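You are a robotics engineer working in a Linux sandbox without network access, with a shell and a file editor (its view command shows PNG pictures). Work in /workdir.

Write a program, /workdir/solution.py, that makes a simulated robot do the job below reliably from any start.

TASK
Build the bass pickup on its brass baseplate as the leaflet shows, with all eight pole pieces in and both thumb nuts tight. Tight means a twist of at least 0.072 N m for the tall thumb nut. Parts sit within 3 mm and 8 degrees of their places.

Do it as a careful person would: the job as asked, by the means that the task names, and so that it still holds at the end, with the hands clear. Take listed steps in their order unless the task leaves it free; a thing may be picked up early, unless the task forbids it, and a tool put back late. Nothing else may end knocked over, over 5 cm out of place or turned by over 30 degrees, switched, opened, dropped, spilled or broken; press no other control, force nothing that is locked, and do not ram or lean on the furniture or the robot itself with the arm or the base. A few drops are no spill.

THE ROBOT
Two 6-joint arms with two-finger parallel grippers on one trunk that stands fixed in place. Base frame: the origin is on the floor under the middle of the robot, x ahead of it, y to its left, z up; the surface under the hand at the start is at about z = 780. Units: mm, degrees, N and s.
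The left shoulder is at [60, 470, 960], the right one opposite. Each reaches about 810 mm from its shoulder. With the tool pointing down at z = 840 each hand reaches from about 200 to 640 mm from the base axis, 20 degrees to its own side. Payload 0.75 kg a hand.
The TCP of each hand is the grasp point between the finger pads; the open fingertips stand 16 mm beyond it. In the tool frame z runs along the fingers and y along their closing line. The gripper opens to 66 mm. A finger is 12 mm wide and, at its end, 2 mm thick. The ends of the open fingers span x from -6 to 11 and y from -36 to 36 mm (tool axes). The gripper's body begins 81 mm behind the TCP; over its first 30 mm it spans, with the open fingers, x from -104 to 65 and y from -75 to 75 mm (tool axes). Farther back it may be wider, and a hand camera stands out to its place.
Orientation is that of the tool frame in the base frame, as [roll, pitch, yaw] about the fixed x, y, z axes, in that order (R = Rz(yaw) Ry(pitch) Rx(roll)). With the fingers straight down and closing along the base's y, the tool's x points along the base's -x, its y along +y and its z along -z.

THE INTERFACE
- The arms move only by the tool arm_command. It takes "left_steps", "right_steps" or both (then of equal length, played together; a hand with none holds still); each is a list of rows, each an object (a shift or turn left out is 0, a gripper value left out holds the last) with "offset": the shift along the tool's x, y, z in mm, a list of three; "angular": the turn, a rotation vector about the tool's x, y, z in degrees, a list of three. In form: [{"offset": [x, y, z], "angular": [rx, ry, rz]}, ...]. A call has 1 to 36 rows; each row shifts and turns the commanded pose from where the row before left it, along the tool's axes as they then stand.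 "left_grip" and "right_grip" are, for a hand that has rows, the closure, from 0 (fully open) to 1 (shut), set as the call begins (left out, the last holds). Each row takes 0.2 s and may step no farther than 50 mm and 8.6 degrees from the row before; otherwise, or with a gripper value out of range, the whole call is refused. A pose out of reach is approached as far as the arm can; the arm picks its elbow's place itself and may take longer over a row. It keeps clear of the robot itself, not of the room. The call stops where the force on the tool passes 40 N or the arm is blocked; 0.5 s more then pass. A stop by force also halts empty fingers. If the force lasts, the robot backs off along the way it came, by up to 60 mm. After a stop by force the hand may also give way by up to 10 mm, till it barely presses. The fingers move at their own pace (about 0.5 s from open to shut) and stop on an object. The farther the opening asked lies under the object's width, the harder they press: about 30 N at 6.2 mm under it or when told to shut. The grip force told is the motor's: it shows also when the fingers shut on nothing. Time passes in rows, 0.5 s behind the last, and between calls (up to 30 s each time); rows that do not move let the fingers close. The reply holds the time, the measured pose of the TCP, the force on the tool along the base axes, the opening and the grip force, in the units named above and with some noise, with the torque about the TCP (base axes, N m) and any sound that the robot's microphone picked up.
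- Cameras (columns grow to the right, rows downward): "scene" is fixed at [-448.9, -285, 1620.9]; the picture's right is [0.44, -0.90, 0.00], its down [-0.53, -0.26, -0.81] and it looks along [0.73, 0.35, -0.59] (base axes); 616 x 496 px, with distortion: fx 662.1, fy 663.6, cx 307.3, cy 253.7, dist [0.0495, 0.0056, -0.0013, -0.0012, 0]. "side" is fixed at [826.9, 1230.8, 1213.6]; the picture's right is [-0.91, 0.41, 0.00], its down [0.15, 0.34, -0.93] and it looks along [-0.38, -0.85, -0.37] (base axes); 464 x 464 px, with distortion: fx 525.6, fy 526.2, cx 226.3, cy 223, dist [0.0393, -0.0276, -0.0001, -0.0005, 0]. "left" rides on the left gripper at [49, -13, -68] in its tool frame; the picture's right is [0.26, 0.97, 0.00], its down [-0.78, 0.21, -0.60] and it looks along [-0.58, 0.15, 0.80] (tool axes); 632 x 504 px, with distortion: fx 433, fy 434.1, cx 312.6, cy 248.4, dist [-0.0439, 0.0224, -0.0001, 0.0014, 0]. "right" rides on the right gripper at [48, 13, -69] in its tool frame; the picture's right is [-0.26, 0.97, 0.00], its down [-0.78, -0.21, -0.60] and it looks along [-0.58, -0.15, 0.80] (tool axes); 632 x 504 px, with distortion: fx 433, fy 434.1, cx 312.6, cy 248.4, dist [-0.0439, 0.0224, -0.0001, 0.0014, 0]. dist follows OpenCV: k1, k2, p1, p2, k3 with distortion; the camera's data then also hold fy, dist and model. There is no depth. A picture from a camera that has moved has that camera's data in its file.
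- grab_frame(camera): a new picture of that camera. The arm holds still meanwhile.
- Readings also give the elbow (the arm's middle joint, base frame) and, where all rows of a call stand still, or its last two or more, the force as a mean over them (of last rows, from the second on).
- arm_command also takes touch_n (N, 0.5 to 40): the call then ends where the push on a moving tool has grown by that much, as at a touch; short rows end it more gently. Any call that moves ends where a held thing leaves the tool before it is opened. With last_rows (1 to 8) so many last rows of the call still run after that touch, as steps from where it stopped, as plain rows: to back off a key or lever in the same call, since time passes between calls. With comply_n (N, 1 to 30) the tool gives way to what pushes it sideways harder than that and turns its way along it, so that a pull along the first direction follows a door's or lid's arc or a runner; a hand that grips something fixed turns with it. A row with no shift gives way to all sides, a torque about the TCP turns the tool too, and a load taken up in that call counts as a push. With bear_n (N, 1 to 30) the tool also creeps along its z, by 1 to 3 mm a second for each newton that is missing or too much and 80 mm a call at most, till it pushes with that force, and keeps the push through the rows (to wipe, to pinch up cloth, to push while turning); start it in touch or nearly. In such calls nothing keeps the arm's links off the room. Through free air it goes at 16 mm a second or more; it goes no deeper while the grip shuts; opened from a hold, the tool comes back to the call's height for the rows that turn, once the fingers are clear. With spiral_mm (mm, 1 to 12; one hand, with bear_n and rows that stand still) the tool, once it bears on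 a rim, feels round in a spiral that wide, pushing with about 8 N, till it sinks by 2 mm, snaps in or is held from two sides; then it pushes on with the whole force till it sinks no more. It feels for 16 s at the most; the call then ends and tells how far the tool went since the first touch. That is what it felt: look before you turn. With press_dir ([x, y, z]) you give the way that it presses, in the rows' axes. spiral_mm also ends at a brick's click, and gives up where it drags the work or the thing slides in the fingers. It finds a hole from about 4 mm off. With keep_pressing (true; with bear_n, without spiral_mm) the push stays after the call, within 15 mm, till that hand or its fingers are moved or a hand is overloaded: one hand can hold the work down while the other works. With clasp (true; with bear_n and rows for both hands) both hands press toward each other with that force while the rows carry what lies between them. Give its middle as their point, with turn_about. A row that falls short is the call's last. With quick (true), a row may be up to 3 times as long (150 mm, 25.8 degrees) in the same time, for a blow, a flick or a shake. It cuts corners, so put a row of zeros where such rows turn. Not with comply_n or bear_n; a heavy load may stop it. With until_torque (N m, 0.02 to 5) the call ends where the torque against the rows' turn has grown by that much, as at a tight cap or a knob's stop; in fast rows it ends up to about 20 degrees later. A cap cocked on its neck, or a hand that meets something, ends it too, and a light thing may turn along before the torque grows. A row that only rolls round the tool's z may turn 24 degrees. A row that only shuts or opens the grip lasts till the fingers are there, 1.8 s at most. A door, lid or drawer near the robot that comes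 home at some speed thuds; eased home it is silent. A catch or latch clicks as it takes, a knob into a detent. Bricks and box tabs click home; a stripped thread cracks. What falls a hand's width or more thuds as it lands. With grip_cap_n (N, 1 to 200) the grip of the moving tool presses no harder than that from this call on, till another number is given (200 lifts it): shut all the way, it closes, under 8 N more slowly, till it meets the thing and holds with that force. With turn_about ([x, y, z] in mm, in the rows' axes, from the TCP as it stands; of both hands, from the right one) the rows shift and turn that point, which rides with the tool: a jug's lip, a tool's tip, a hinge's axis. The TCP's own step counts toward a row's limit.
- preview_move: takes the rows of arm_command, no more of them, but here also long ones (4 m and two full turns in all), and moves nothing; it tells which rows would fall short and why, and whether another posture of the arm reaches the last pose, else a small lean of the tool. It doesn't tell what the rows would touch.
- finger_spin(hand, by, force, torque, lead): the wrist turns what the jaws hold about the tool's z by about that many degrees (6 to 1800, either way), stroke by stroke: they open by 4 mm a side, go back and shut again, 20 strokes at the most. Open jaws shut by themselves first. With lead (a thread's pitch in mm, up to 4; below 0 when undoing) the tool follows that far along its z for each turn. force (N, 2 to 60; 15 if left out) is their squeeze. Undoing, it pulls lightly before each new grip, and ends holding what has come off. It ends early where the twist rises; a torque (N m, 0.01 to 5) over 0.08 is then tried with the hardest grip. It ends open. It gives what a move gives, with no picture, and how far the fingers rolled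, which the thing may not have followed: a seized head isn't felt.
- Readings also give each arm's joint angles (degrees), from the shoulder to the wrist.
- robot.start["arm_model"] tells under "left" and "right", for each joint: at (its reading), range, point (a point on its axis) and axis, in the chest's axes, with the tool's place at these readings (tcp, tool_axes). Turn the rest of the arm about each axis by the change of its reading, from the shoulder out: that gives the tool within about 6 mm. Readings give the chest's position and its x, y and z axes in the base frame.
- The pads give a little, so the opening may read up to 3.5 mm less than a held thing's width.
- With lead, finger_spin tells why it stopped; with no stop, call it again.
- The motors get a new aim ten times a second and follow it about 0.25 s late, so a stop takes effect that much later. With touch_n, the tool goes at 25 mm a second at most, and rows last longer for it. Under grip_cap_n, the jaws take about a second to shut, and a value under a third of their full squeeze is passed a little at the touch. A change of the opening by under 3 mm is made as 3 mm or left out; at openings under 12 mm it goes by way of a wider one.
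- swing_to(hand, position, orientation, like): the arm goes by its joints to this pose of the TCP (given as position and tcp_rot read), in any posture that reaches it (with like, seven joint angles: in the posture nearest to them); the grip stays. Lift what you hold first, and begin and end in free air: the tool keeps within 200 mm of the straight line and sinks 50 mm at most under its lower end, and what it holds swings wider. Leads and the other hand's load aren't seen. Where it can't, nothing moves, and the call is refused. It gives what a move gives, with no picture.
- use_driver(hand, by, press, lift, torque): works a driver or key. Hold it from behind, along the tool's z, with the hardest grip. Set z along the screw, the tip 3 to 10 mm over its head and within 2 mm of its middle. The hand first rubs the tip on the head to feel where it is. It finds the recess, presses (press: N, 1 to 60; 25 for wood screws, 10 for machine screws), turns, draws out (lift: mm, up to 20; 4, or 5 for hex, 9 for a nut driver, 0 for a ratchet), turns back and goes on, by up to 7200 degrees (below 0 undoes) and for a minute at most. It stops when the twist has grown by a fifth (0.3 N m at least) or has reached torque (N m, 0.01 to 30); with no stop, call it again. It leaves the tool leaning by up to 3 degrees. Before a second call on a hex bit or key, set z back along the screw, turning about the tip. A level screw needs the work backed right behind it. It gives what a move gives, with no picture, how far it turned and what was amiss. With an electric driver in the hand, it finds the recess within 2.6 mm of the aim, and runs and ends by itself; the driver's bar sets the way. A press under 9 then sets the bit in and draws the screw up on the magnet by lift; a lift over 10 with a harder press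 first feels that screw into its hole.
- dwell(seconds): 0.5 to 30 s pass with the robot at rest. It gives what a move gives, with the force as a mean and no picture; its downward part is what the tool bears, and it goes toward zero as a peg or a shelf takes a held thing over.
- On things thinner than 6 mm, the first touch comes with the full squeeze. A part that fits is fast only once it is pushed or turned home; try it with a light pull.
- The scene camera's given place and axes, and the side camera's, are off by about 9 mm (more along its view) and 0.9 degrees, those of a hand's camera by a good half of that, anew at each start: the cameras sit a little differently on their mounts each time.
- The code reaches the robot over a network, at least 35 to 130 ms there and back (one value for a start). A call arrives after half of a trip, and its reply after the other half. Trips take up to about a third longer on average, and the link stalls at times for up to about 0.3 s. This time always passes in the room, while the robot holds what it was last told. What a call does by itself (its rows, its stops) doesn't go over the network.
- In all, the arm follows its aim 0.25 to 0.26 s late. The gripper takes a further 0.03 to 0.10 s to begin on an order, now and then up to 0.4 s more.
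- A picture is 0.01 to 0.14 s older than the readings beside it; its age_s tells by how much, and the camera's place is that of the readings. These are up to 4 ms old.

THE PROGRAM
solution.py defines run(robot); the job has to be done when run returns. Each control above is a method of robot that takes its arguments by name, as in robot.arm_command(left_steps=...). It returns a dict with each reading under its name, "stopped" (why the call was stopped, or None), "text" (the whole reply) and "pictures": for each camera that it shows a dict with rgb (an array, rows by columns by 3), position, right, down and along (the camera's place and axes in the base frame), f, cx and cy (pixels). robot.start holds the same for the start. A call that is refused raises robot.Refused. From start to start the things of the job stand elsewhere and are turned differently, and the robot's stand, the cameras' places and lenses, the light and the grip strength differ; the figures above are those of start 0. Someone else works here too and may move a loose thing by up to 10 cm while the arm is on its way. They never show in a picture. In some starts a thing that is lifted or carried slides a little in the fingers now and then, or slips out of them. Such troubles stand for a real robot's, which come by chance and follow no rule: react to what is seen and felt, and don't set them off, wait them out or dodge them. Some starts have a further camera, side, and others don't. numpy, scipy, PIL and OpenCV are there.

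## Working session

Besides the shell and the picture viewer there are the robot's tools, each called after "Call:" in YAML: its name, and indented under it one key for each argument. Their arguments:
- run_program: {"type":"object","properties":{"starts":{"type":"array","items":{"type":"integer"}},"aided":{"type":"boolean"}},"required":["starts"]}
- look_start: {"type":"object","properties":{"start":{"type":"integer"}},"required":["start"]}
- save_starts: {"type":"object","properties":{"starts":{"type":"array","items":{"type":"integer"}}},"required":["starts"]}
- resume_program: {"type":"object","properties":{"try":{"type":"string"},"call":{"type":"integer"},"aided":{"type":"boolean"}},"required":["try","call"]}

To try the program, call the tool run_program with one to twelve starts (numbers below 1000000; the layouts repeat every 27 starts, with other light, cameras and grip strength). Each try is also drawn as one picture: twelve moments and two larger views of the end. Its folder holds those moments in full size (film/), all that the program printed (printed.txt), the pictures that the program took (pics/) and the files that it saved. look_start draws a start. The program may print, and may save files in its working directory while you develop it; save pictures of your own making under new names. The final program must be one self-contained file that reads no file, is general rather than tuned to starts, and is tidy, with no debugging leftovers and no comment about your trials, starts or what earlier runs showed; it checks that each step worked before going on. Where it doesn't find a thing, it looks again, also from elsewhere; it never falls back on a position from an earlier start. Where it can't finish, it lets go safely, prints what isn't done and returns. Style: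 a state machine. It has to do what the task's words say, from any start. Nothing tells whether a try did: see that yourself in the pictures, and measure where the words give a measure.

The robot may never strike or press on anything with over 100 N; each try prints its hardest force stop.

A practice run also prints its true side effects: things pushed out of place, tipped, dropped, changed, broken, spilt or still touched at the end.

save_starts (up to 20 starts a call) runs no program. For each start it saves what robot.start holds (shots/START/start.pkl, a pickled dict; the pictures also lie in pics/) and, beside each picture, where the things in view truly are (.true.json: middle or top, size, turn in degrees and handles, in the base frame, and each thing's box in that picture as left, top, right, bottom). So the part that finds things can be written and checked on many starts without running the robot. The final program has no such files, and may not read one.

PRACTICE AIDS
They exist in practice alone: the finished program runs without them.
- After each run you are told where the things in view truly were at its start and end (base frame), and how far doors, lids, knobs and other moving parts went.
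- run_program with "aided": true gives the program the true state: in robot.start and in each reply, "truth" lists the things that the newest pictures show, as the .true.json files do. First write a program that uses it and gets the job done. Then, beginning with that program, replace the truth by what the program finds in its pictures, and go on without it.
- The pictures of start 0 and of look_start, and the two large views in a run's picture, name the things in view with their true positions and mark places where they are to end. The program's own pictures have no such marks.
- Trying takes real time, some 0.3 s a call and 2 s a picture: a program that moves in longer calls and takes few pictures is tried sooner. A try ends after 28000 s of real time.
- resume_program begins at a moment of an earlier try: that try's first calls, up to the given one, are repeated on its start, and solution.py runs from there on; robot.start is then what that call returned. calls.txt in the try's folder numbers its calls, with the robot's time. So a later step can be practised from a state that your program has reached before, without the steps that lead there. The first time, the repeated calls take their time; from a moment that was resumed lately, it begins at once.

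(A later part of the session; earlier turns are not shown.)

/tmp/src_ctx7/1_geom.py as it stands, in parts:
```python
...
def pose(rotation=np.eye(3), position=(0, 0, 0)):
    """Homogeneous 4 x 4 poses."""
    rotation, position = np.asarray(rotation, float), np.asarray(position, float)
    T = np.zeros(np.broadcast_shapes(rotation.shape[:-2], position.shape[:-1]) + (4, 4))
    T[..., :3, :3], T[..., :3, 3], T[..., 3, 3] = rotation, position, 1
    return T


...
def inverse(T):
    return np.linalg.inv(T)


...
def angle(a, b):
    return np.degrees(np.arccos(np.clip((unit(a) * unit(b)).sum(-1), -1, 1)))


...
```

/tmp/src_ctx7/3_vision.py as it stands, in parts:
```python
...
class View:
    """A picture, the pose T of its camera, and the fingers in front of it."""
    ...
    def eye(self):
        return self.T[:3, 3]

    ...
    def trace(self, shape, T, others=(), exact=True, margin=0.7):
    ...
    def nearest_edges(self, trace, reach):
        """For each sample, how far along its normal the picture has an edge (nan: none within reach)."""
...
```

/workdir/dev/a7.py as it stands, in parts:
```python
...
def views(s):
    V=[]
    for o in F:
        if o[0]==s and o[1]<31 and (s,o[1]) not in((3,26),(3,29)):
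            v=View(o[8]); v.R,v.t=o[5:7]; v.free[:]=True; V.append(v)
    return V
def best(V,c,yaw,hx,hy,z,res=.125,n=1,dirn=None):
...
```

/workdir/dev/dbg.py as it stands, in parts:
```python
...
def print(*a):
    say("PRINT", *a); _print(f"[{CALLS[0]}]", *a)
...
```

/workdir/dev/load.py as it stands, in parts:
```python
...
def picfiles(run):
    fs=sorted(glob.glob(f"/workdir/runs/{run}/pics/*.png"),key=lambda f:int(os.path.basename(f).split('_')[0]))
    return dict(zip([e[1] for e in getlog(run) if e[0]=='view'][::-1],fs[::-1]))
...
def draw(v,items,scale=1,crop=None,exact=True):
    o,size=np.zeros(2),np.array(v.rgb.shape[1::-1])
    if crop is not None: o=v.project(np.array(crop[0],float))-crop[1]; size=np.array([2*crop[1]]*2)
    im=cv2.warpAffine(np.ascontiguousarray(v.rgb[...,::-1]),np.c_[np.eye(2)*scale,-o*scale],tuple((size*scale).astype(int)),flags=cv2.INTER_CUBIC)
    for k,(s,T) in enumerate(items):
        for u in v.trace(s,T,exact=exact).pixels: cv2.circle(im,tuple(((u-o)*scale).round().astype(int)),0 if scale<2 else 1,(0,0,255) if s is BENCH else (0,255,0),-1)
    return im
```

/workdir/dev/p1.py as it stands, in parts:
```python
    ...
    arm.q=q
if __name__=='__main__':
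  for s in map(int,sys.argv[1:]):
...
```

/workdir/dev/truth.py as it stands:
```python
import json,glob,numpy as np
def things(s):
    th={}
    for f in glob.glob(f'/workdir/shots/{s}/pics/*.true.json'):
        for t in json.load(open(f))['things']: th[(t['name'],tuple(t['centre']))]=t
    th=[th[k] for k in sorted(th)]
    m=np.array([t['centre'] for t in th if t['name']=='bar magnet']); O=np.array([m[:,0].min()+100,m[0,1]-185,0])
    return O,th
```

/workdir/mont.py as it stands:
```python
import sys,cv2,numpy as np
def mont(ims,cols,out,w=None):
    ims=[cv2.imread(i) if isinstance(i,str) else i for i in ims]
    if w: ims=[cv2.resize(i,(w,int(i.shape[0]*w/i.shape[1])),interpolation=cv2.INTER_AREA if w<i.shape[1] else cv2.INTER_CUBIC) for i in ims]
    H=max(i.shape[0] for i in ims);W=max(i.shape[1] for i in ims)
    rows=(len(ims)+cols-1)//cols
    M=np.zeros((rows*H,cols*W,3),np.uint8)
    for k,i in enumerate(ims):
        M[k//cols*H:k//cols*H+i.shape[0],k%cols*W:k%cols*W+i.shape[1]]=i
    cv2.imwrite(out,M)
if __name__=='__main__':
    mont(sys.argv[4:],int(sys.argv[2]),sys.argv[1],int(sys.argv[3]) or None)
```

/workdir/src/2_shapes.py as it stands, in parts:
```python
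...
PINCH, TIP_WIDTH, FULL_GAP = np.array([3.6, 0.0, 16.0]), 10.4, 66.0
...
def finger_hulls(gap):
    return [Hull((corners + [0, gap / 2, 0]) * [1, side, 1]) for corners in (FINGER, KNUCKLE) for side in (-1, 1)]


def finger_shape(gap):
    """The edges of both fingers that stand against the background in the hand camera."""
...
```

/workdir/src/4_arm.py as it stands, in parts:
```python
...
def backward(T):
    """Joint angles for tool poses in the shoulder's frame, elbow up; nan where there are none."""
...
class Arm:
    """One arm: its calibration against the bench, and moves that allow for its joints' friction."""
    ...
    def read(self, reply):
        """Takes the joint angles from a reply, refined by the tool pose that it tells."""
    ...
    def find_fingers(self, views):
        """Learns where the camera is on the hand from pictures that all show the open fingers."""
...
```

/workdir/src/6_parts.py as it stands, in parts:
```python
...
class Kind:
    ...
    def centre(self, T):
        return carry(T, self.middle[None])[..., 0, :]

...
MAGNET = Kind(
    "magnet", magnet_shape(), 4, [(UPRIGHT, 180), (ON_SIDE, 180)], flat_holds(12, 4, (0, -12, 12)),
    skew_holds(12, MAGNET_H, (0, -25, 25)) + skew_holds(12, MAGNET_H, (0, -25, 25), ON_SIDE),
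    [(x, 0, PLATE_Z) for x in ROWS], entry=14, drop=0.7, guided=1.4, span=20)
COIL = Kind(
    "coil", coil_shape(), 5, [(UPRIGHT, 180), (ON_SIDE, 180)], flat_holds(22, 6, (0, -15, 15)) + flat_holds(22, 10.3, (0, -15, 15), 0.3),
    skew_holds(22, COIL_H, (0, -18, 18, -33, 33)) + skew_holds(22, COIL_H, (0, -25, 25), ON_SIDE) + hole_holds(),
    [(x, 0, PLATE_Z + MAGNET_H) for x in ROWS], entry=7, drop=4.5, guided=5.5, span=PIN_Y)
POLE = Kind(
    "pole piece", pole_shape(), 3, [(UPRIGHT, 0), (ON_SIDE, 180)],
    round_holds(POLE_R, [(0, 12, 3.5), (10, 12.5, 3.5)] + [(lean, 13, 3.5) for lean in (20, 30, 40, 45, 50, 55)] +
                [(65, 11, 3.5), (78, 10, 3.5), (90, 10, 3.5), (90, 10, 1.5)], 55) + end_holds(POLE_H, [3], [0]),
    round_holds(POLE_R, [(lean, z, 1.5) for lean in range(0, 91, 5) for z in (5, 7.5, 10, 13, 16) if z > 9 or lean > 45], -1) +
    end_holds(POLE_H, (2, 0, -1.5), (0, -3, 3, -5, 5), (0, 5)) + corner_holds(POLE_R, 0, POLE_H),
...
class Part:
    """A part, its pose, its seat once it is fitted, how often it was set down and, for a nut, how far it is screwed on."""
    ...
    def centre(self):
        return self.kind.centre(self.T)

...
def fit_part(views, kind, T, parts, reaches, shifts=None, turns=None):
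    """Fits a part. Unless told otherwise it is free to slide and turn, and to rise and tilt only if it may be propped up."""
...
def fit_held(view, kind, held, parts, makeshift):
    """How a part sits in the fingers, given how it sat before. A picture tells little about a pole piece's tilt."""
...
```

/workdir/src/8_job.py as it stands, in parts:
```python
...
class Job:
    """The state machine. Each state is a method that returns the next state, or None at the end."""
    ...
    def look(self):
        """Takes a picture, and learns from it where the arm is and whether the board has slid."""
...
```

View /workdir/v/b1012.png

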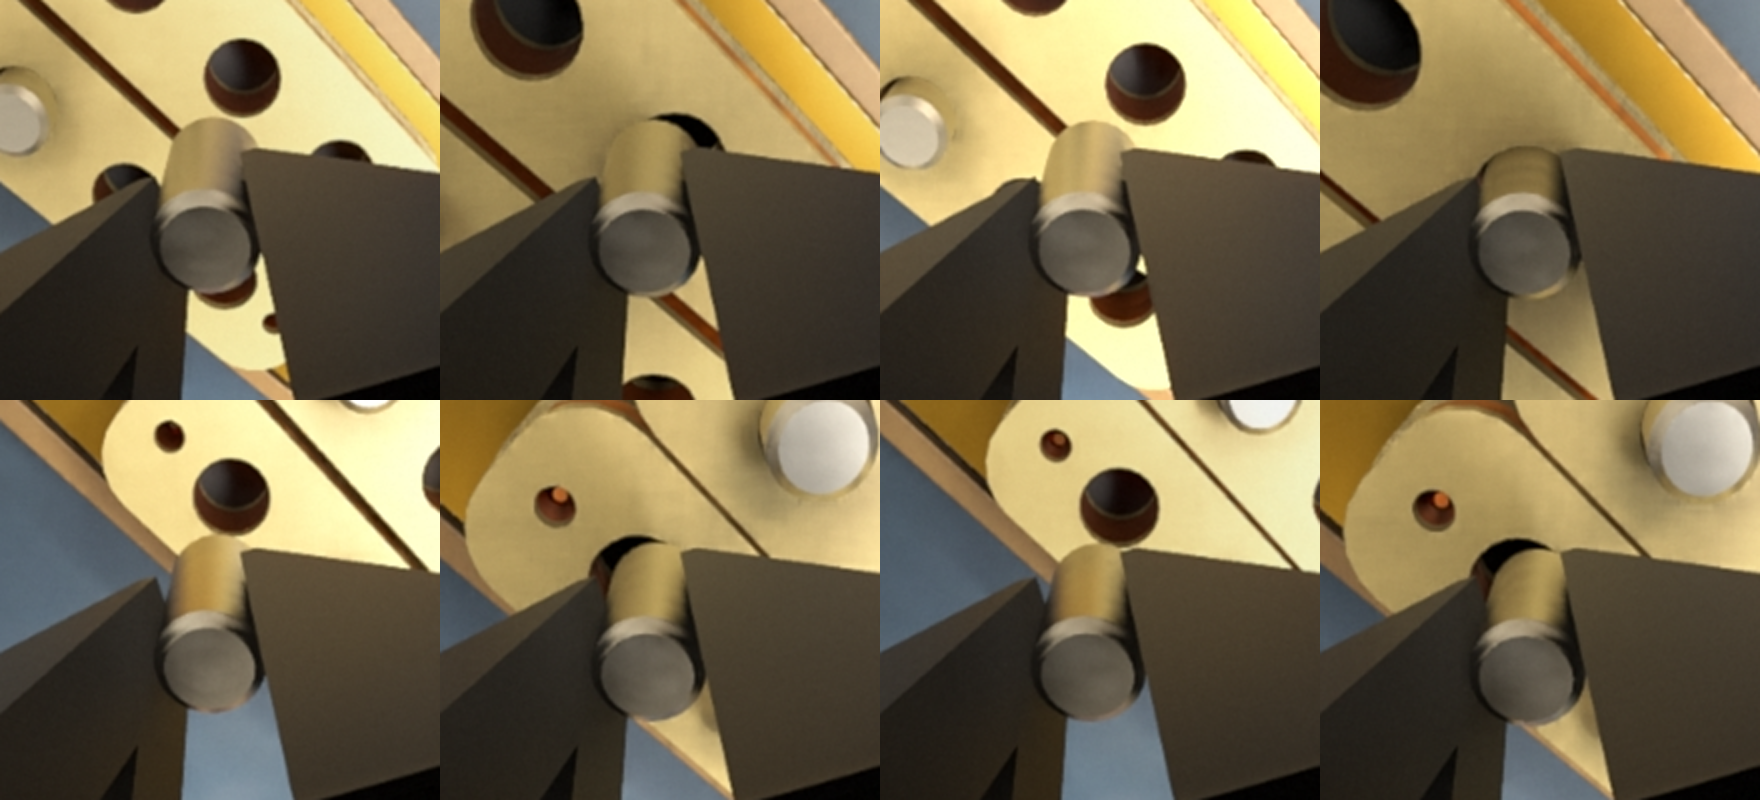

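View /workdir/v/c1012.png

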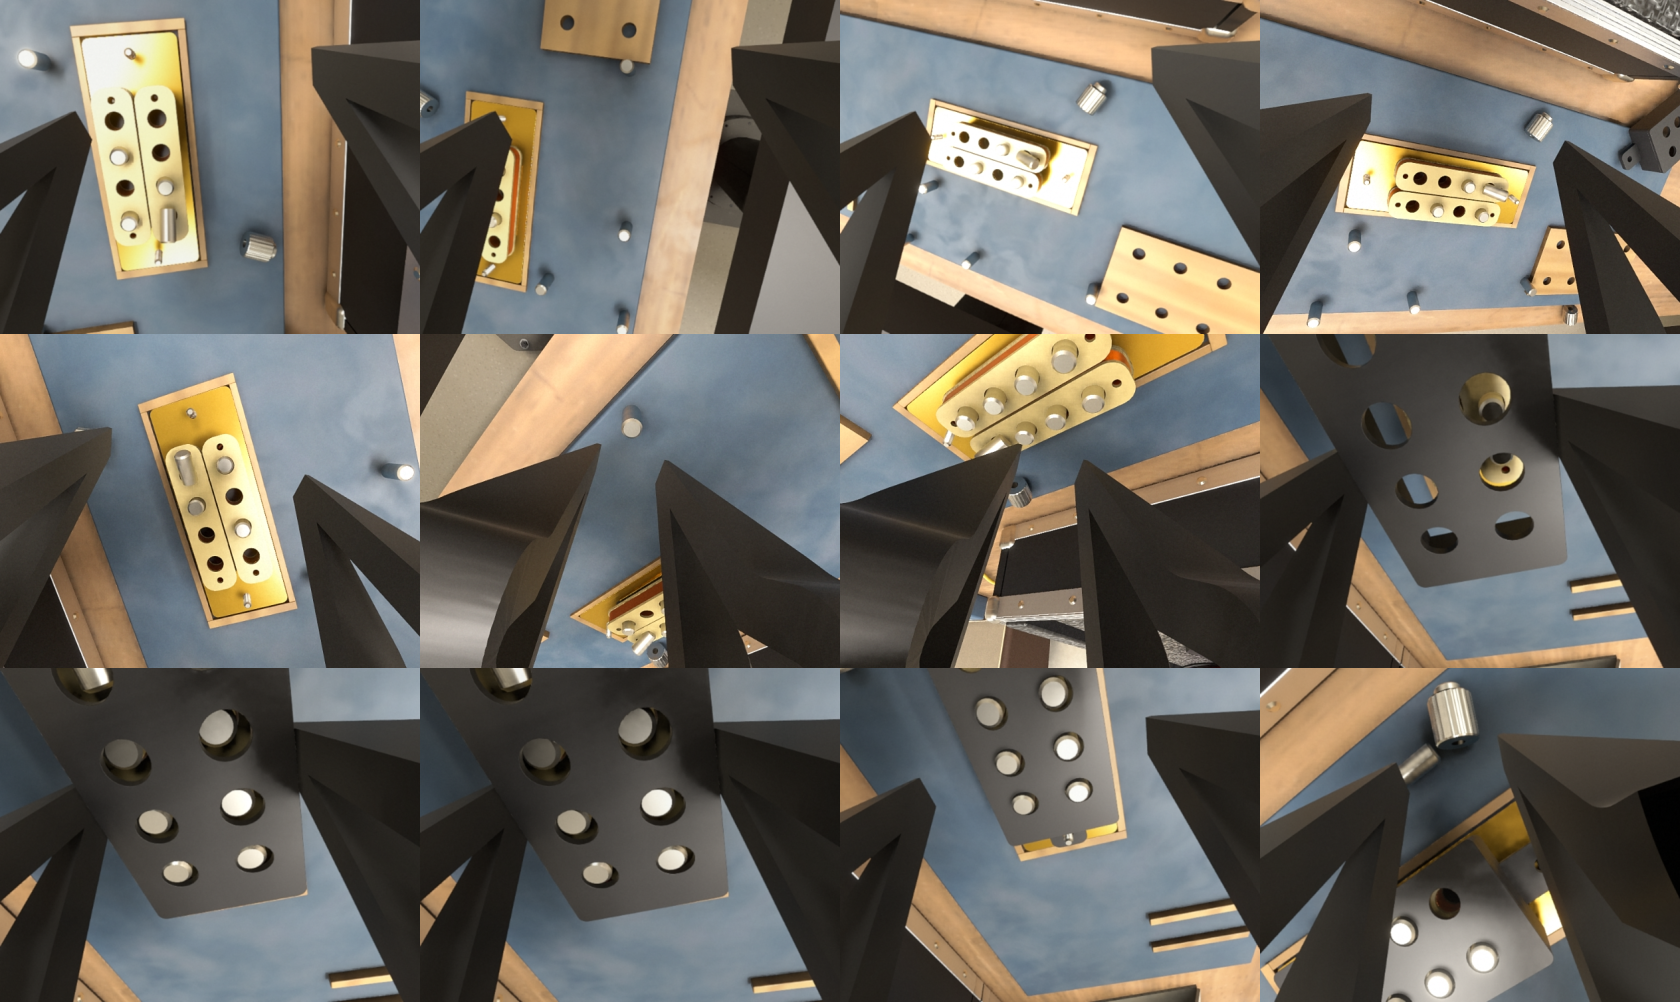

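```bash
cd /workdir && cat runs/027_start1012/pics/384_right.json; cat src/1_geom.py | sed -n 1,89p; grep -n "^[A-Z_, ]* = " src/2_shapes.py src/5_room.py src/7_plan.py; sed -n '/^def pole_shape/,/^def nut_shape/p' src/2_shapes.py; sed -n '/^def viewpoints/,/^$/p' src/7_plan.py; ls runs
```

```text
{"position": [352.1, -79.0, 906.9], "right": [-0.6625, 0.7489, 0.0146], "down": [0.5963, 0.5154, 0.6154], "along": [0.4533, 0.4165, -0.7881], "f": 433.0, "cx": 312.6, "cy": 248.4, "fy": 434.1, "dist": [-0.0439, 0.0224, -0.0001, 0.0014, 0], "model": "radial", "age_s": 0.088}"""Builds the bass pickup: two magnets, two coils, eight pole pieces, the cover, two thumb nuts.

All planning is done in the bench frame: the base frame shifted sideways so that its z axis
goes through the middle of the baseplate. Each arm is calibrated against the work board with
its hand camera, the parts are found by fitting their outlines to the pictures, and a state
machine fetches and fits them one by one, checking each step. Units: mm, degrees, N and s.
"""
import copy
import itertools

import cv2
import numpy as np
from scipy.optimize import nnls
from scipy.spatial import ConvexHull
from scipy.spatial.transform import Rotation


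class Setback(Exception):
    """A step did not work; the state machine decides how to go on."""


# ---------------------------------------------------------------- geometry

X, Y, Z = np.eye(3)


def turn(axis, degrees):
    """Rotation matrices about a unit axis."""
    a = np.radians(np.asarray(degrees, float))[..., None, None]
    k = np.cross(np.eye(3), axis)
    return np.eye(3) + np.sin(a) * k + (1 - np.cos(a)) * (k @ k)


def pose(rotation=np.eye(3), position=(0, 0, 0)):
    """Homogeneous 4 x 4 poses."""
    rotation, position = np.asarray(rotation, float), np.asarray(position, float)
    T = np.zeros(np.broadcast_shapes(rotation.shape[:-2], position.shape[:-1]) + (4, 4))
    T[..., :3, :3], T[..., :3, 3], T[..., 3, 3] = rotation, position, 1
    return T


def shift(x=0.0, y=0.0, z=0.0):
    return pose(position=(x, y, z))


def inverse(T):
    return np.linalg.inv(T)


def carry(T, points):
    """Points (n x 3) taken through one pose or through many."""
    return points @ np.swapaxes(T[..., :3, :3], -1, -2) + T[..., None, :3, 3]


def nudge(T, step):
    """T shifted by step[:3] and turned about its own origin by step[3:], in the outer axes."""
    return pose(Rotation.from_rotvec(step[3:], degrees=True).as_matrix() @ T[..., :3, :3], T[..., :3, 3] + step[:3])


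def difference(A, B):
    """The step that nudges A to B."""
    rotation = B[..., :3, :3] @ np.swapaxes(A[..., :3, :3], -1, -2)
    return np.concatenate([B[..., :3, 3] - A[..., :3, 3], Rotation.from_matrix(rotation).as_rotvec(degrees=True)], -1)


def unit(v):
    return v / (np.linalg.norm(v, axis=-1, keepdims=True) + 1e-12)


def angle(a, b):
    return np.degrees(np.arccos(np.clip((unit(a) * unit(b)).sum(-1), -1, 1)))


def aligning(a, b):
    """The shortest rotation that takes direction a to direction b."""
    return turn(unit(np.cross(a, b)), angle(a, b))


def planar(T):
    """The share of a small motion that lies in the plane of the bench."""
    return nudge(np.eye(4), difference(np.eye(4), T @ shift(z=800)) * [1, 1, 0, 0, 0, 1])


def spread(T, shifts, turns):
    """Information matrix of a pose from its standard deviations along and about the axes of T."""
    axes = np.kron(np.eye(2), T[:3, :3])
    sigma = np.concatenate([np.broadcast_to(shifts, 3), np.broadcast_to(turns, 3)])
    return axes @ np.diag(1.0 / sigma ** 2) @ axes.T

src/2_shapes.py:4:TABLE_Z, BOARD_Z, PLATE_Z, PIN_TOP_Z = 780.0, 792.0, 795.0, 809.0
src/2_shapes.py:5:BOARD = (-130.0, 90.0, -270.0, 270.0)
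src/2_shapes.py:6:FRAME = (-31.95, 31.95, -81.55, 81.55)
src/2_shapes.py:7:BLOCK = (-108.0, -27.0, -262.0, -120.0)
src/2_shapes.py:8:ROWS = (-11.5, 11.5)
src/2_shapes.py:9:HOLES = (-28.5, -9.5, 9.5, 28.5)
src/2_shapes.py:10:PIN_Y, STUD_Y = 39.5, 64.0
src/2_shapes.py:11:MAGNET_H, COIL_H, POLE_H, COVER_H, EAR_H, NUT_H = 7.0, 13.0, 20.0, 23.5, 3.5, 22.0
src/2_shapes.py:12:POLE_R, NUT_R, BORE_R, COLLAR_R, COLLAR_H, THREAD = 4.75, 8.4, 2.73, 5.1, 4.0, 4.8
src/2_shapes.py:15:ANY, DARKER, LIGHTER = (0, 0, 0), (-0.4, -0.4, -0.2), (0.4, 0.4, 0.2)
src/2_shapes.py:16:OFF_WOOD, OFF_BLUE = (-1, 0, 0), (0.7, 0, -0.3)
src/2_shapes.py:223:BENCH = bench_shape()
src/2_shapes.py:227:PINCH, TIP_WIDTH, FULL_GAP = np.array([3.6, 0.0, 16.0]), 10.4, 66.0
src/2_shapes.py:228:FINGER = np.array([(8.77, 0, 16), (8.77, 0.4, 16), (-1.6, 0, 16), (-1.6, 0.4, 16),
src/2_shapes.py:230:KNUCKLE = np.array([(x, y, z) for x in (-27, 27) for y in (5.4, 24) for z in (-40, -80)], float)
src/2_shapes.py:247:OPEN_FINGERS = finger_hulls(FULL_GAP)
src/5_room.py:13:FURNITURE = Shape(1.0)
src/5_room.py:18:ZONE = (-168.0, 124.0, -304.0, 298.0)
src/5_room.py:19:SAFE = 24.0
src/5_room.py:50:FINGER_BALLS = finger_balls()
src/5_room.py:51:BODY_BALLS = np.vstack([balls(skin(box(*extent).corners, pitch), radius) for extent, pitch, radius in (
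src/5_room.py:61:HAND_CORNERS = hand_balls(10)[ConvexHull(hand_balls(10)[:, :3]).vertices, :3]
src/5_room.py:131:        R = turn(Z, rng.uniform(-180, 180, n)) @ DOWN @ turn(X, rng.uniform(-15, 15, n)) @ turn(Y, rng.uniform(-5, 35, n))
src/5_room.py:139:                J = slopes(lambda errors: arm.cameras(q, errors), arm.errors) / np.repeat([1.0, 0.2], 3)[:, None]
src/7_plan.py:5:HOVER, STEP_COST, SWITCH_COST = 45.0, 4.0, 0.8
src/7_plan.py:6:AXLE, NUT_OPEN, NUT_HELD = np.array([0.5, 0, PINCH[2]]), 22.0, 13.0
src/7_plan.py:7:WAY_OUT = np.array([shift(z=-back) for back in (0, 5, 11, 20, 32, HOVER)])
src/7_plan.py:87:        T = kind.resting(rests[len(poses) % len(rests)], np.array([[x, y, rng.uniform(0, 360), BOARD_Z]]))[0]
src/7_plan.py:197:        R = turn(unit(np.cross(point - arm.base()[:3, 3], Z)), lean) @ turn(Z, yaw) @ DOWN @ rolls
def pole_shape():
    s = Shape(1.5)
    s.prism(circle(POLE_R), 0.7, POLE_H - 0.7)
    s.solid(circle(POLE_R - 0.7, n=12), 0, POLE_H)
    s.rim(circle(POLE_R - 0.7, n=16), POLE_H, 1)
    s.rim(circle(POLE_R - 0.7, n=16), 0, -1)
    s.steel([(0, 0, POLE_R - 0.5, 0), (POLE_R, 0.5, POLE_R, POLE_H - 0.5), (POLE_R - 0.5, POLE_H, 0, POLE_H)])
    return s


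def cover_shape():
    s = Shape(3.0)
    s.prism(rounded(-49.7, 49.7, -26, 26, 3), 0, COVER_H)
    for x in (-59, 59):
        s.prism(rounded(x - 14, x + 14, -9, 9, 4), 0, EAR_H)
    for x in HOLES:
        for y in ROWS:
            s.hole(5.4, x, y, COVER_H, 1, ANY)
    for x in (-STUD_Y, STUD_Y):
        s.hole(2.7, x, 0, EAR_H, 1, ANY)
    return s


def nut_shape():
002_start1
004_start0
005_start0
005_start10
005_start3
005_start9
006_start0
006_start1
006_start10
006_start14
006_start17
006_start18
006_start19
006_start20
006_start3
006_start4
006_start5
006_start9
007_start19
007_start3
008_start19
009_start11
009_start12
009_start5
010_start19
011_start19
012_start10
012_start11
012_start12
012_start14
012_start19
013_start1
013_start11
013_start12
013_start13
013_start14
013_start15
013_start16
013_start18
013_start3
013_start4
013_start5
013_start7
014_start0
014_start11
014_start5
014_start7
015_start1
015_start17
015_start19
015_start20
016_start19
016_start24
016_start3
016_start8
017_start3
017_start30
017_start5
017_start8
018_start2
018_start26
018_start3
018_start6
019_start10
019_start18
019_start7
019_start9
020_start7
021_start10
021_start22
021_start3
021_start7
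022_start54
022_start58
022_start68
022_start69
022_start70
022_start75
022_start77
022_start79
023_start101
023_start102
023_start82
023_start86
023_start92
023_start93
023_start94
023_start98
024_start1000
024_start1001
024_start1002
024_start1003
024_start1004
024_start1005
024_start1006
024_start1007
024_start1008
024_start1009
025_start1002
025_start1008
025_start1009
025_start77
026_start1002
026_start1008
026_start1009
026_start77
027_start1010
027_start1011
027_start1012
027_start1035
```

```bash
cd /workdir && cat src/7_plan.py; sed -n 1,140p src/2_shapes.py
```

```text
# ---------------------------------------------------------------- planning

HOVER, STEP_COST, SWITCH_COST = 45.0, 4.0, 0.8
AXLE, NUT_OPEN, NUT_HELD = np.array([0.5, 0, PINCH[2]]), 22.0, 13.0
WAY_OUT = np.array([shift(z=-back) for back in (0, 5, 11, 20, 32, HOVER)])


def strain(arm, tools):
    """How awkward it is for an arm to work at each of these poses; inf where it cannot."""
    q = arm.joints(np.array([tools, tools @ WAY_OUT[-1], shift(z=HOVER) @ tools]))
    cost = (np.maximum(50 - q[..., 2], 0) / 12) ** 2 + (np.maximum(30 - q[..., 4], 0) / 12) ** 2 + (q[..., 3] / 80) ** 2 + (q[..., 5] / 190) ** 4
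    return np.where(within_limits(q, 2).all(0), cost.mean(0) + (angle(tools[:, :3, 2], -Z) / 60) ** 2, np.inf)


class Grip:
    """A pose of the tool at a part, the opening it comes or goes with, and how far the part has to drop."""

    def __init__(self, tool, width, opening, drop, cost):
        self.tool, self.width, self.opening, self.drop, self.cost = tool, width, opening, drop, cost


def clear_grip(room, arm, tool, width, drops, least):
    """The lowest and widest grip at which the hand keeps clear, or None."""
    def clear(drop, margin):
        q = arm.joints(shift(z=drop) @ tool @ WAY_OUT)
        cloud = hand_balls(min(width + 2 * margin, FULL_GAP))
        return np.isfinite(q).all() and all(room.arm_clearance(arm, some, cloud, least) >= least for some in (q[:1], q[1:]))

    if not clear(drops[-1], 2.4):
        return None
    drop = next(drop for drop in drops if clear(drop, 2.4))
    margin, cost = next(((use, cost) for test, use, cost in ((8, 6, 0), (5, 3.5, 0.4)) if clear(drop, test)), (2, 1))
    q, opening = arm.joints(shift(z=drop) @ tool), min(width + 2 * margin, FULL_GAP)
    body, fingers = room.arm_clearance(arm, q, BODY_BALLS, 8), room.arm_clearance(arm, q, hand_balls(opening), 1.5)
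    return Grip(tool, width, opening, drop, cost + 0.2 * drop + (8 - body) / 4 + (1.5 - fingers) / 3)


class Site:
    """A pose at which a part is taken or put, and what each hold of each arm costs there.

    The costs are lower bounds until a hold has been checked against the room.
    """

    def __init__(self, kind, holds, T, room, arms, part=None, seat=None, drop=0.0, least=0.2, cost=0.0):
        self.holds, self.T, self.room, self.arms, self.part, self.seat, self.least = holds, T, room, arms, part, seat, least
        self.drops = np.linspace(0, drop, 1 + int(drop / 0.7))
        self.tools = T @ kind.symmetries @ holds.poses[:, None]
        lowest = (self.tools[..., 2, :3] @ HAND_CORNERS.T).min(-1) + self.tools[..., 2, 3]
        possible = (lowest > carry(T, kind.shape.corners)[:, 2].min() - 12) & (holds.fits | (seat is None))[:, None]
        self.strains = np.full((len(arms), *possible.shape), np.inf)
        for strains, arm in zip(self.strains, arms):
            strains[possible] = strain(arm, self.tools[possible])
        self.strains += cost
        self.costs, self.grips = self.strains.min(2), {}

    def check(self, a, h):
        strains, best, cost = self.strains[a, h], None, np.inf
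        for s in np.argsort(strains):
            if strains[s] + 0.3 >= cost:
                break
            grip = clear_grip(self.room, self.arms[a], self.tools[h, s], self.holds.widths[h], self.drops, self.least)
            if grip and strains[s] + grip.cost < cost:
                best, cost = grip, strains[s] + grip.cost
        self.grips[a, h], self.costs[a, h] = best, cost


def cheapest(sites):
    """The site, arm and hold that cost least, or None."""
    while sites:
        site = min(sites, key=lambda s: (s.costs + s.holds.costs).min())
        step = np.unravel_index((site.costs + site.holds.costs).argmin(), site.costs.shape)
        if np.isinf(site.costs[step]):
            break
        if step in site.grips:
            return site, *step
        site.check(*step)
    return None


def staging_poses(kind, room, rests, count, rng):
    """Free places on the board where a part can be put down to be taken anew."""
    poses = []
    spots = grid((BOARD[0] + 20, BOARD[1] - 20, BOARD[2] + 20, BOARD[3] - 20), 5)
    for x, y in rng.permutation(spots):
        T = kind.resting(rests[len(poses) % len(rests)], np.array([[x, y, rng.uniform(0, 360), BOARD_Z]]))[0]
        footprint = carry(T, kind.balls[:, :3])[:, :2]
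        if inside(BOARD, footprint, -8 if kind.round else 6).all() and not any(inside(g, footprint, 10).any() for g, _ in GROUNDS) \
                and room.clearance(balls(at_height(footprint, BOARD_Z + 12), 0), 11.9) >= 11.9:
            poses.append(T)
        if len(poses) == count:
            break
    return poses


class Transfer:
    """One arm takes a part with a hold and, if that is planned, puts it at a target pose."""

    def __init__(self, start, a, h, end=None, cost=np.inf):
        self.part, self.arm, self.take, self.put = start.part, start.arms[a], start.grips[a, h], None
        self.target, self.seat, self.cost, self.makeshift = end and end.T, end and end.seat, cost, end is None


def first_transfer(sources, stages, goals, active):
    """The first step of the cheapest chain of transfers from a source by way of stages to a goal, or None."""
    sites, ends = sources + stages + goals, len(sources) + len(stages)
    extra = sources[0].holds.costs + STEP_COST + SWITCH_COST * np.array([[arm is not active] for arm in sources[0].arms])
    costs = np.array([(site.costs + extra / 2).ravel() for site in sites])
    edges = (costs[:, None] + costs).min(2)
    for _ in range(3000):
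        to_go = np.r_[np.full(ends, np.inf), np.zeros(len(goals))]
        for _ in range(3):
            to_go[len(sources):ends] = (edges[len(sources):ends] + to_go).min(1, initial=np.inf)
        totals = (edges[:len(sources)] + to_go).min(1)
        if np.isinf(totals.min()):
            return None
        chain, steps = [totals.argmin()], []
        while chain[-1] < ends:
            chain.append((edges[chain[-1]] + to_go).argmin())
            steps.append(np.unravel_index((costs[chain[-2]] + costs[chain[-1]]).argmin(), extra.shape))
        unchecked = [(k, step) for i, step in enumerate(steps) for k in chain[i:i + 2] if step not in sites[k].grips]
        if not unchecked:
            note("plan", len(steps), round(totals.min(), 1))  #dev
            return Transfer(sites[chain[0]], *steps[0], sites[chain[1]], totals.min())
        k, step = min(unchecked, key=lambda u: len(sources) <= u[0] < ends)
        sites[k].check(*step)
        costs[k] = (sites[k].costs + extra / 2).ravel()
        edges[k] = edges[:, k] = (costs[k] + costs).min(1)
    return None


def free_seats(kind, parts):
    """The seats that may be filled next. The near coil goes first, so that the far one can slant in beside it."""
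    free = [k for k in range(len(kind.seats)) if not any(part.kind is kind and part.seat == k for part in parts)]
    return free[:1] if kind is COIL else free


def plan_take(kind, parts, room_without, arms, active, rng, whim=0.0):
    """The next transfer that brings a loose part of this kind nearer to a free seat, or None. A whim varies the choice.

    Where no regular hold will do, the part is brought out by a makeshift one, or what lies near it or near its seat is moved away.
    """
    def sources(some, makeshift=False):
        tables = [part.kind.makeshifts if makeshift else part.kind.holds for part in some]
        return [Site(part.kind, holds, part.T, room_without(part), arms, part, cost=whim * rng.random((len(arms), len(holds.costs), 1)))
                for part, holds in zip(some, tables)]

    loose = [part for part in parts if part.seat is None]
    wanted = [part for part in loose if part.kind is kind]
    room, starts = room_without(None), sources(wanted)
    goals = [Site(kind, kind.holds, kind.seats[k], room, arms, seat=k, drop=kind.drop) for k in free_seats(kind, parts)]
    transfer = first_transfer(starts, [], goals, active)
    if (transfer is None or transfer.cost > 3 * STEP_COST) and cheapest(starts):
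        rests = [UPRIGHT, ON_SIDE, ON_SIDE, ON_SIDE] if kind.round else [UPRIGHT]
        stages = [Site(kind, kind.holds, T, room, arms) for T in staging_poses(kind, room, rests, 100, rng)]
        transfer = first_transfer(starts, stages, goals, active)
    if transfer is None:
        open_seat = cheapest(goals)
        spots = [part.centre for part in wanted] if open_seat else [kind.centre(goal.T) for goal in goals]
        near = [part for part in loose if any(part.distance(spot) < kind.radius + 25 for spot in spots)]
        step = open_seat and cheapest(sources(wanted, True)) or cheapest(sources(near)) or cheapest(sources(near, True))
        transfer = step and Transfer(*step)
    return transfer


def plan_put(transfer, held, width, parts, room, rng):
    """Settles how a part is put down, now that it is known how it sits in the fingers. Tells whether it can be."""
    kind, holds = transfer.part.kind, Holds([(inverse(held), width, 0, True)])

    def site(T, seat=None, drop=2.0, cost=0.0):
        return Site(kind, holds, T, room, [transfer.arm], seat=seat, drop=drop, least=-0.6, cost=cost)

    if transfer.seat is not None:
        best = cheapest([site(kind.seats[k], k, 1.15 * kind.drop, 2.0 * (k != transfer.seat)) for k in free_seats(kind, parts)])
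    else:
        best = transfer.target is not None and cheapest([site(transfer.target)])
    rolls = (0, 90, 90) if kind.round else (0,) if kind is COVER else (0, -25, 25, -48, 48)
    for rests in (turn(X, rolls), [(transfer.arm.tool() @ held)[:3, :3]]):
        best = best or cheapest([site(T, drop=5.0, cost=25 * (1 - np.abs(T[2, :3]).max()) + np.hypot(T[0, 3] + 40, T[1, 3] / 3) / 30)
                                 for T in staging_poses(kind, room, rests, 100, rng)])
    if best:
        transfer.target, transfer.seat, transfer.put = best[0].T, best[0].seat, best[0].grips[best[1:]]
    return bool(best)


def plan_strokes(nut, room, arms, active):
    """An arm, its pose in the middle of a stroke round a nut, and the stroke's span; None if no arm can get at it.

    A loose nut is taken by its top, which leaves room for long strokes; a snug one deeper. The hand leans no more than
    its reach demands: jaws that are canted, or change their cant in a stroke, lever the baseplate out of its frame.
    """
    rolls, best, least = turn(Z, np.arange(-60, 61, 6)), None, np.inf
    heights, axle, haste, longest = ((810.5, 813, 815.5), PINCH - 0.6 * X, 15, 8) if nut.snug else ((815.5,), AXLE, 60, 20)
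    for lean, height, arm, yaw in itertools.product(range(13), heights, arms, (-90, 90)):
        point, outlay = np.r_[nut.T[:2, 3], height], (lean / 5) ** 2 + (height - heights[0]) / 3 + SWITCH_COST * (arm is not active)
        R = turn(unit(np.cross(point - arm.base()[:3, 3], Z)), lean) @ turn(Z, yaw) @ DOWN @ rolls
        tools = pose(R, point - R @ axle)
        q, cants = arm.joints(np.array([tools, tools @ WAY_OUT[-1]])), 90 - angle(R[:, :, 1], Z)
        if outlay + haste / longest > least:
            continue
        free = [reached and room.arm_clearance(arm, at, hand_balls(NUT_OPEN), 1) >= 1 for at, reached in zip(q[0], within_limits(q, 2).all(0))]
        for a, b in itertools.combinations(range(len(rolls)), 2):
            if 6 <= b - a <= longest and all(free[a:b + 1]):
                some = cants[a:b + 1]
                cost = outlay + (np.abs(some).max() / 4) ** 2 + (np.ptp(some) / 2) ** 2 + haste / (b - a) + (30 / q[0, a, 2]) ** 2
                if cost < least:
                    best, least = (arm, line(tools[a], tools[b], 3)[1], 6.0 * (b - a)), cost
    return best

# ---------------------------------------------------------------- shapes

TABLE_Z, BOARD_Z, PLATE_Z, PIN_TOP_Z = 780.0, 792.0, 795.0, 809.0
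BOARD = (-130.0, 90.0, -270.0, 270.0)
FRAME = (-31.95, 31.95, -81.55, 81.55)
BLOCK = (-108.0, -27.0, -262.0, -120.0)
ROWS = (-11.5, 11.5)
HOLES = (-28.5, -9.5, 9.5, 28.5)
PIN_Y, STUD_Y = 39.5, 64.0
MAGNET_H, COIL_H, POLE_H, COVER_H, EAR_H, NUT_H = 7.0, 13.0, 20.0, 23.5, 3.5, 22.0
POLE_R, NUT_R, BORE_R, COLLAR_R, COLLAR_H, THREAD = 4.75, 8.4, 2.73, 5.1, 4.0, 4.8

# Tones: how the colour changes from the inside of an edge to its outside.
ANY, DARKER, LIGHTER = (0, 0, 0), (-0.4, -0.4, -0.2), (0.4, 0.4, 0.2)
OFF_WOOD, OFF_BLUE = (-1, 0, 0), (0.7, 0, -0.3)


def rounded(x0, x1, y0, y1, r=0.0):
    """Corners of a rectangle with rounded corners, anticlockwise."""
    if not r:
        return np.array([(x1, y1), (x0, y1), (x0, y0), (x1, y0)], float)
    arcs = np.radians(90 * np.arange(4)[:, None] + np.linspace(0, 90, 6 if r > 4 else 3))
    return (rounded(x0 + r, x1 - r, y0 + r, y1 - r)[:, None] + r * np.stack([np.cos(arcs), np.sin(arcs)], -1)).reshape(-1, 2)


def circle(r, x=0.0, y=0.0, n=24):
    """Corners of a polygon whose sides touch the circle."""
    a = 2 * np.pi * np.arange(n) / n
    return np.array([x, y]) + r / np.cos(np.pi / n) * np.c_[np.cos(a), np.sin(a)]


def inside(region, points, grown=0.0):
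    """Which points lie over a rectangle (x0, x1, y0, y1)."""
    return ((points[..., :2] > np.array(region[0:4:2]) - grown) & (points[..., :2] < np.array(region[1:4:2]) + grown)).all(-1)


def at_height(outline, z):
    return np.c_[outline, np.full(len(outline), float(z))]


class Hull:
    """A convex solid."""

    def __init__(self, corners, grown=0.0):
        self.corners = np.asarray(corners, float)
        self.planes = np.unique(ConvexHull(self.corners).equations.round(4), axis=0) - [0, 0, 0, grown]
        self.low, self.high = self.corners.min(0) - grown, self.corners.max(0) + grown

    def distance(self, points):
        return (points @ self.planes[:, :3].T + self.planes[:, 3]).max(-1)

    def hides(self, eye, points, margin):
        """Which points the solid, grown by margin, hides from the eye."""
        start = eye[..., None, :] @ self.planes[:, :3].T + self.planes[:, 3] - margin
        rate = (points - eye[..., None, :]) @ self.planes[:, :3].T
        crossing = -start / np.where(np.abs(rate) < 1e-9, 1e-9, rate)
        enter = np.where(rate <= -1e-9, crossing, 0).max(-1, initial=0)
        leave = np.where(rate > -1e-9, crossing, 1).min(-1, initial=1)
        return enter < leave


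class Shape:
    """A thing as the cameras see it: convex solids and a table of sample points on its edges.

    A sample lies between two faces. It shows when either face is turned to the eye or, for a
    contour, when just one is. Samples that are not 'exact' are never used to measure a pose.
    Bright steel also has patches (point, normal, area), which mirror either the room or the bench.
    """

    def __init__(self, pitch):
        self.pitch, self.hulls, self.table, self.patches = pitch, [], np.zeros((0, 18)), np.zeros((0, 7))

    def edge(self, a, b, face, side, tone=ANY, contour=False, exact=True):
        a, b = np.array(a, float), np.array(b, float)
        length = np.linalg.norm(b - a)
        n = max(1, round(length / self.pitch))
        points = a + np.outer((np.arange(n) + 0.5) / n, b - a)
        rest = np.r_[unit(b - a), face, side, tone, length / n, contour, exact]
        self.table = np.vstack([self.table, np.c_[points, np.tile(rest, (n, 1))]])

    def rim(self, outline, z, up, **style):
        """The edge round a level face, which looks up (1) or down (-1)."""
        corners = at_height(outline, z)
        for a, b in zip(corners, np.roll(corners, -1, 0)):
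            self.edge(a, b, up * Z, unit(np.cross(b - a, Z)), **style)

    def hole(self, r, x, y, z, up, tone=DARKER, exact=True):
        corners = at_height(circle(r, x, y, 16 if r > 3 else 8), z)
        for a, b in zip(corners, np.roll(corners, -1, 0)):
            self.edge(a, b, up * Z, up * Z + 1e-3 * unit(np.cross(Z, b - a)), tone, exact=exact)

    def solid(self, outline, z0, z1):
        self.hulls.append(Hull(np.vstack([at_height(outline, z0), at_height(outline, z1)])))

    def walls(self, outline, z0, z1, exact=True):
        """The upright contours of a prism."""
        corners = at_height(outline, 0)
        normals = unit(np.cross(np.roll(corners, -1, 0) - corners, Z))
        for corner, before, after in zip(corners, np.roll(normals, 1, 0), normals):
            self.edge(corner + z0 * Z, corner + z1 * Z, before, after, contour=True, exact=exact)

    def prism(self, outline, z0, z1, exact=True):
        self.solid(outline, z0, z1)
        self.rim(outline, z1, 1, exact=exact)
        self.rim(outline, z0, -1, exact=exact)
        self.walls(outline, z0, z1, exact)

    def steel(self, rings):
        """Patches on a turned part. Each ring is (r0, z0, r1, z1), listed from bottom to top."""
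        for r0, z0, r1, z1 in rings:
            area = np.pi * (r0 + r1) * np.hypot(r1 - r0, z1 - z0)
            k = np.arange(round(area / self.pitch ** 2 / 2))
            part, out = ((k + 0.5) / len(k))[:, None], turn(Z, 137.5 * k) @ X
            points = out * np.sqrt(r0 ** 2 + part * (r1 ** 2 - r0 ** 2)) + Z * (z0 + part * (z1 - z0))
            self.patches = np.vstack([self.patches, np.c_[points, unit(out * (z1 - z0) - Z * (r1 - r0)), np.full(len(k), area / len(k))]])

    def showing(self, rows, eye):
        """Which of these rows of the table an eye (or each of many) in the shape's frame sees."""
        sight = eye[..., None, :] - rows[:, :3]
        first, second = (sight * rows[:, 6:9]).sum(-1) > 0, (sight * rows[:, 9:12]).sum(-1) > 0
        shown = np.where(rows[:, 16] > 0, first != second, first | second)
        for hull in self.hulls:
            shown &= ~hull.hides(eye, rows[:, :3], -0.25)
        return shown

    @property
    def corners(self):
        return np.vstack([hull.corners for hull in self.hulls])


def bench_shape():
    s = Shape(3.0)
    s.solid(rounded(*FRAME), BOARD_Z, PLATE_Z)
    s.rim(rounded(*FRAME), 796, 1, tone=OFF_WOOD)
    s.solid(rounded(*BLOCK), BOARD_Z, 799)
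    s.rim(rounded(*BLOCK), 799, 1, tone=OFF_WOOD)
    for x in (-90, -45):
        for y in (-140, -174, -208, -242):
            s.hole(5.1, x, y, 799, 1, OFF_WOOD)
```

```bash
cd /workdir && sed -n 225,248p src/2_shapes.py; sed -n 118,156p src/5_room.py; cat > dev/replay.py <<'E'
# replay.py RUN.. : poses of the pictures of a run without a log -> runs/RUN/views.pkl
exec(open('/workdir/dev/load.py').read())
def pic(f):
    d=json.load(open(f[:-3]+'json')); d['rgb']=cv2.imread(f)[...,::-1]; return d
class Fake:
    Refused=RuntimeError
    def __init__(s,run):
        s.start={'pictures':{n:pic(f'/workdir/runs/{run}/pics/000_{n}.png') for n in('scene','left','right')}}
    def grab_frame(s,camera): return {'pictures':{camera:s.now}}
def rd(self,reply): self.q,self.gap=np.array([0,0,90,0,90,0.]),66
Arm.read=rd
SH={g:finger_shape(g) for g in list(range(0,40,1))+list(range(40,67,2))}
def gap_of(p,arm):
    v=View(p); v.T=arm.mount; best=[]
    for g,s in SH.items():
        t=v.trace(s,np.eye(4)); m=v.nearest_edges(t,3); best.append(((np.abs(m)<1.5).sum()/max(len(t),1),g))
    return max(best)[1]
def replay(run):
    r=Fake(run); job=Job(r); out=[]; views=[]
    fs=sorted(glob.glob(f"/workdir/runs/{run}/pics/*.png"),key=lambda f:int(os.path.basename(f).split('_')[0]))[4:]
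    for k,f in enumerate(fs):
        arm=job.arm=job.arms['right' in f]; r.now=p=pic(f)
        arm.q=backward(inverse(arm.shoulder)@View(p).T@inverse(arm.nominal_mount))
        if not job.surveyed and k>6 and 'left' in f and 'right' in fs[k-1] or not job.surveyed and k==12:
            for a in job.arms: a.find_fingers([v for v in views if v.arm is a])
            job.surveyed=True
        arm.gap=gap_of(p,arm) if job.surveyed else 66
        v=job.look(); views.append(v)
        out.append(dict(file=f,hand=arm.hand,T=v.T,mount=v.mount,q=v.q,gap=arm.gap,focal=v.focal,centre=v.centre,lens=v.lens,share=v.share))
    pickle.dump(out,open(f'/workdir/runs/{run}/views.pkl','wb')); print(run,len(out),'low share',sum(o['share']<0.5 for o in out),flush=True)
if __name__=='__main__':
    for run in sys.argv[1:]: replay(run)
E
export OMP_NUM_THREADS=1; time python dev/replay.py 027_start1012
```

```text
# A finger, for one on the tool's +y side with the jaws shut: the four corners of its tip and of
# its root (near and far from the camera, inner and outer), and the block that carries it.
PINCH, TIP_WIDTH, FULL_GAP = np.array([3.6, 0.0, 16.0]), 10.4, 66.0
FINGER = np.array([(8.77, 0, 16), (8.77, 0.4, 16), (-1.6, 0, 16), (-1.6, 0.4, 16),
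                   (21.1, 5.4, -44), (21.1, 25.6, -44), (-22.1, 5.4, -44), (-22.1, 22, -44)])
KNUCKLE = np.array([(x, y, z) for x in (-27, 27) for y in (5.4, 24) for z in (-40, -80)], float)


def finger_hulls(gap):
    return [Hull((corners + [0, gap / 2, 0]) * [1, side, 1]) for corners in (FINGER, KNUCKLE) for side in (-1, 1)]


def finger_shape(gap):
    """The edges of both fingers that stand against the background in the hand camera."""
    s = Shape(1.0)
    for side in (-1, 1):
        c = (FINGER + [0, gap / 2, 0]) * [1, side, 1]
        for a, b, out in ((c[0], c[2], Z), (c[1], (c[1] + c[5]) / 2, X + side * Y), (c[2], (c[2] + c[6]) / 2, -X - side * Y)):
            s.edge(a + unit(b - a), b - unit(b - a), X - Z, X - Z + 1e-3 * out, LIGHTER)
    return s


OPEN_FINGERS = finger_hulls(FULL_GAP)

            max(ZONE[2], point[1] - reach), min(ZONE[3], point[1] + reach))


def viewpoints(arms, room, region, distance, rng):
    """A few postures of the arms from which each spot of the region is seen twice.

    An arm that is not calibrated yet also gets postures that tell its errors apart.
    """
    size = max(region[1] - region[0], region[3] - region[2])
    spots = at_height(grid(region, np.clip(size / 8, 2, 20)), 800)
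    cloud, options = hand_balls(FULL_GAP), []
    for arm in arms:
        n = 3000
        R = turn(Z, rng.uniform(-180, 180, n)) @ DOWN @ turn(X, rng.uniform(-15, 15, n)) @ turn(Y, rng.uniform(-5, 35, n))
        aim = arm.mount[:3, 3] + np.outer(distance * rng.uniform(0.8, 1.15, n), arm.mount[:3, :3] @ unit(Z - 0.15 * Y))
        postures = arm.joints(pose(R, spots[rng.integers(len(spots), size=n)] - (R @ aim[..., None])[..., 0]))
        for q in postures[within_limits(postures, 6)][:160]:
            if room.arm_clearance(arm, q, cloud, 25) >= 25:
                view = arm.foresee(q)
                sharp = np.clip(2.6 - 1.4 * np.linalg.norm(spots - view.eye, axis=1) / distance, 0, 1)
                steep = np.clip((58 - angle(view.eye - spots, Z)) / 15, 0, 1)
                J = slopes(lambda errors: arm.cameras(q, errors), arm.errors) / np.repeat([1.0, 0.2], 3)[:, None]
                options.append((arm, q, view.sees(spots, [(FURNITURE, np.eye(4))], 3) * sharp * steep, J.T @ J, view.eye))
    needs, known, chosen = np.full(len(spots), 2.0), {arm: np.linalg.inv(arm.covariance) for arm in arms}, []

    def gain(option):
        arm, _, seen, information, eye = option
        learned = np.linalg.slogdet(known[arm] + information)[1] - np.linalg.slogdet(known[arm])[1]
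        fresh = min([1] + [0.6 + 0.4 * np.linalg.norm(eye - other[4]) / distance for other in chosen])
        return fresh * (np.minimum(needs, seen) * needs).mean() + 0.02 * max(learned - 4, 0)

    while options and len(chosen) < 16:
        best = max(range(len(options)), key=lambda k: gain(options[k]))
        if gain(options[best]) < 0.012:
            break
        chosen.append(options.pop(best))
        arm, _, seen, information, _ = chosen[-1]
        needs, known[arm] = np.maximum(needs - seen, 0), known[arm] + information
    return [option[:2] for option in chosen]
027_start1012 112 low share 12
real	0m22.889s
user	0m20.880s
sys	0m0.622s
```

```bash
cd /workdir && export OMP_NUM_THREADS=1; (python dev/replay.py 027_start1010 027_start1011 027_start1035 024_start100{0,1,2} > /tmp/r1.txt 2>&1 &) ; cat > dev/p1.py <<'E'
exec(open('/workdir/dev/load.py').read())
def views_of(run):
    out={}
    for d in pickle.load(open(f'/workdir/runs/{run}/views.pkl','rb')):
        out[int(os.path.basename(d['file']).split('_')[0])]=d
    return out
def mk(d):
    v=View(dict(rgb=cv2.imread(d['file'])[...,::-1],f=d['focal'][0],fy=d['focal'][1],cx=d['centre'][0],cy=d['centre'][1],dist=d['lens'],right=d['T'][:3,0],down=d['T'][:3,1],along=d['T'][:3,2],position=d['T'][:3,3]))
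    v.mount,v.fingers,v.q,v.gap=d['mount'],finger_hulls(d['gap']),d['q'],d['gap']; return v
def work(): return [Part(k,T,i) for k in (MAGNET,COIL) for i,T in enumerate(k.seats)]
E
cat > dev/p2.py <<'E'
exec(open('/workdir/dev/p1.py').read())
V=views_of('027_start1012')
print([(k,d['gap'],round(d['share'],2)) for k,d in V.items() if 270<k<410])
def note(*a):
    if a[0]=='held': print('   ',a[1],'%.2f/%d'%(a[3].share,a[3].seen))
ims=[]
for seq,seat in (([292,294,312,314,328],2),([346,348,363,365,384],4)):
    v=mk(V[seq[1]]); hand=v.T@inverse(v.mount)
    R=hand[:3,:3].T
    held=pose(R,PINCH-R@[0,0,12]); print('lean',angle(hand[:3,2],-Z))
    for n in seq:
        v=mk(V[n]); hand=v.T@inverse(v.mount); before=held
        held=fit_held(v,POLE,held,work(),False); T=hand@held
        coil=work()[2+seat//4]; f=fit_part([v],COIL,coil.T,[],(5,3,2),[0.5,0.5,0.1],[0.05,0.05,0.5])
        print(n,'foot',T[:3,3]-POLE.seats[seat][:3,3],'before',(hand@before)[:3,3]-POLE.seats[seat][:3,3],'axis',T[:3,2],'coil',f.T[:3,3]-coil.T[:3,3],'%.2f'%f.share)
        ims.append(draw(v,[(POLE.shape,T),(COIL.shape,f.T)],3,(POLE.centre(T),60)))
mont(ims,5,'v/d1012.png')
E
python dev/p2.py
```

```text
[(278, 21, 0.92), (280, 21, 0.81), (292, 8, 0.86), (294, 8, 0.87), (312, 8, 0), (314, 8, 0.49), (328, 8, 0), (332, 21, 0.95), (335, 21, 0.74), (346, 8, 0.9), (348, 8, 0.85), (363, 8, 0), (365, 8, 0.84), (384, 8, 0), (387, 21, 0.94), (390, 66, 0.86), (392, 66, 0.91), (394, 66, 0.98), (397, 66, 0.97), (399, 66, 0.98), (402, 66, 0.87), (404, 66, 0.98), (407, 22, 0.85)]
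lean 0.4640169628623585Traceback (most recent call last):
  File "/workdir/dev/p2.py", line 13, in <module>
    held=fit_held(v,POLE,held,work(),False); T=hand@held
  File "/workdir/src/6_parts.py", line 206, in fit_held
    note("held", kind.name + " slid" * (best is not firm), held, best, hand, view.arm)  #dev
                                                                             ^^^^^^^^
AttributeError: 'View' object has no attribute 'arm'
```

View /workdir/v/d1012.png

```text
The path /workdir/v/d1012.png does not exist. Please provide a valid path.
```

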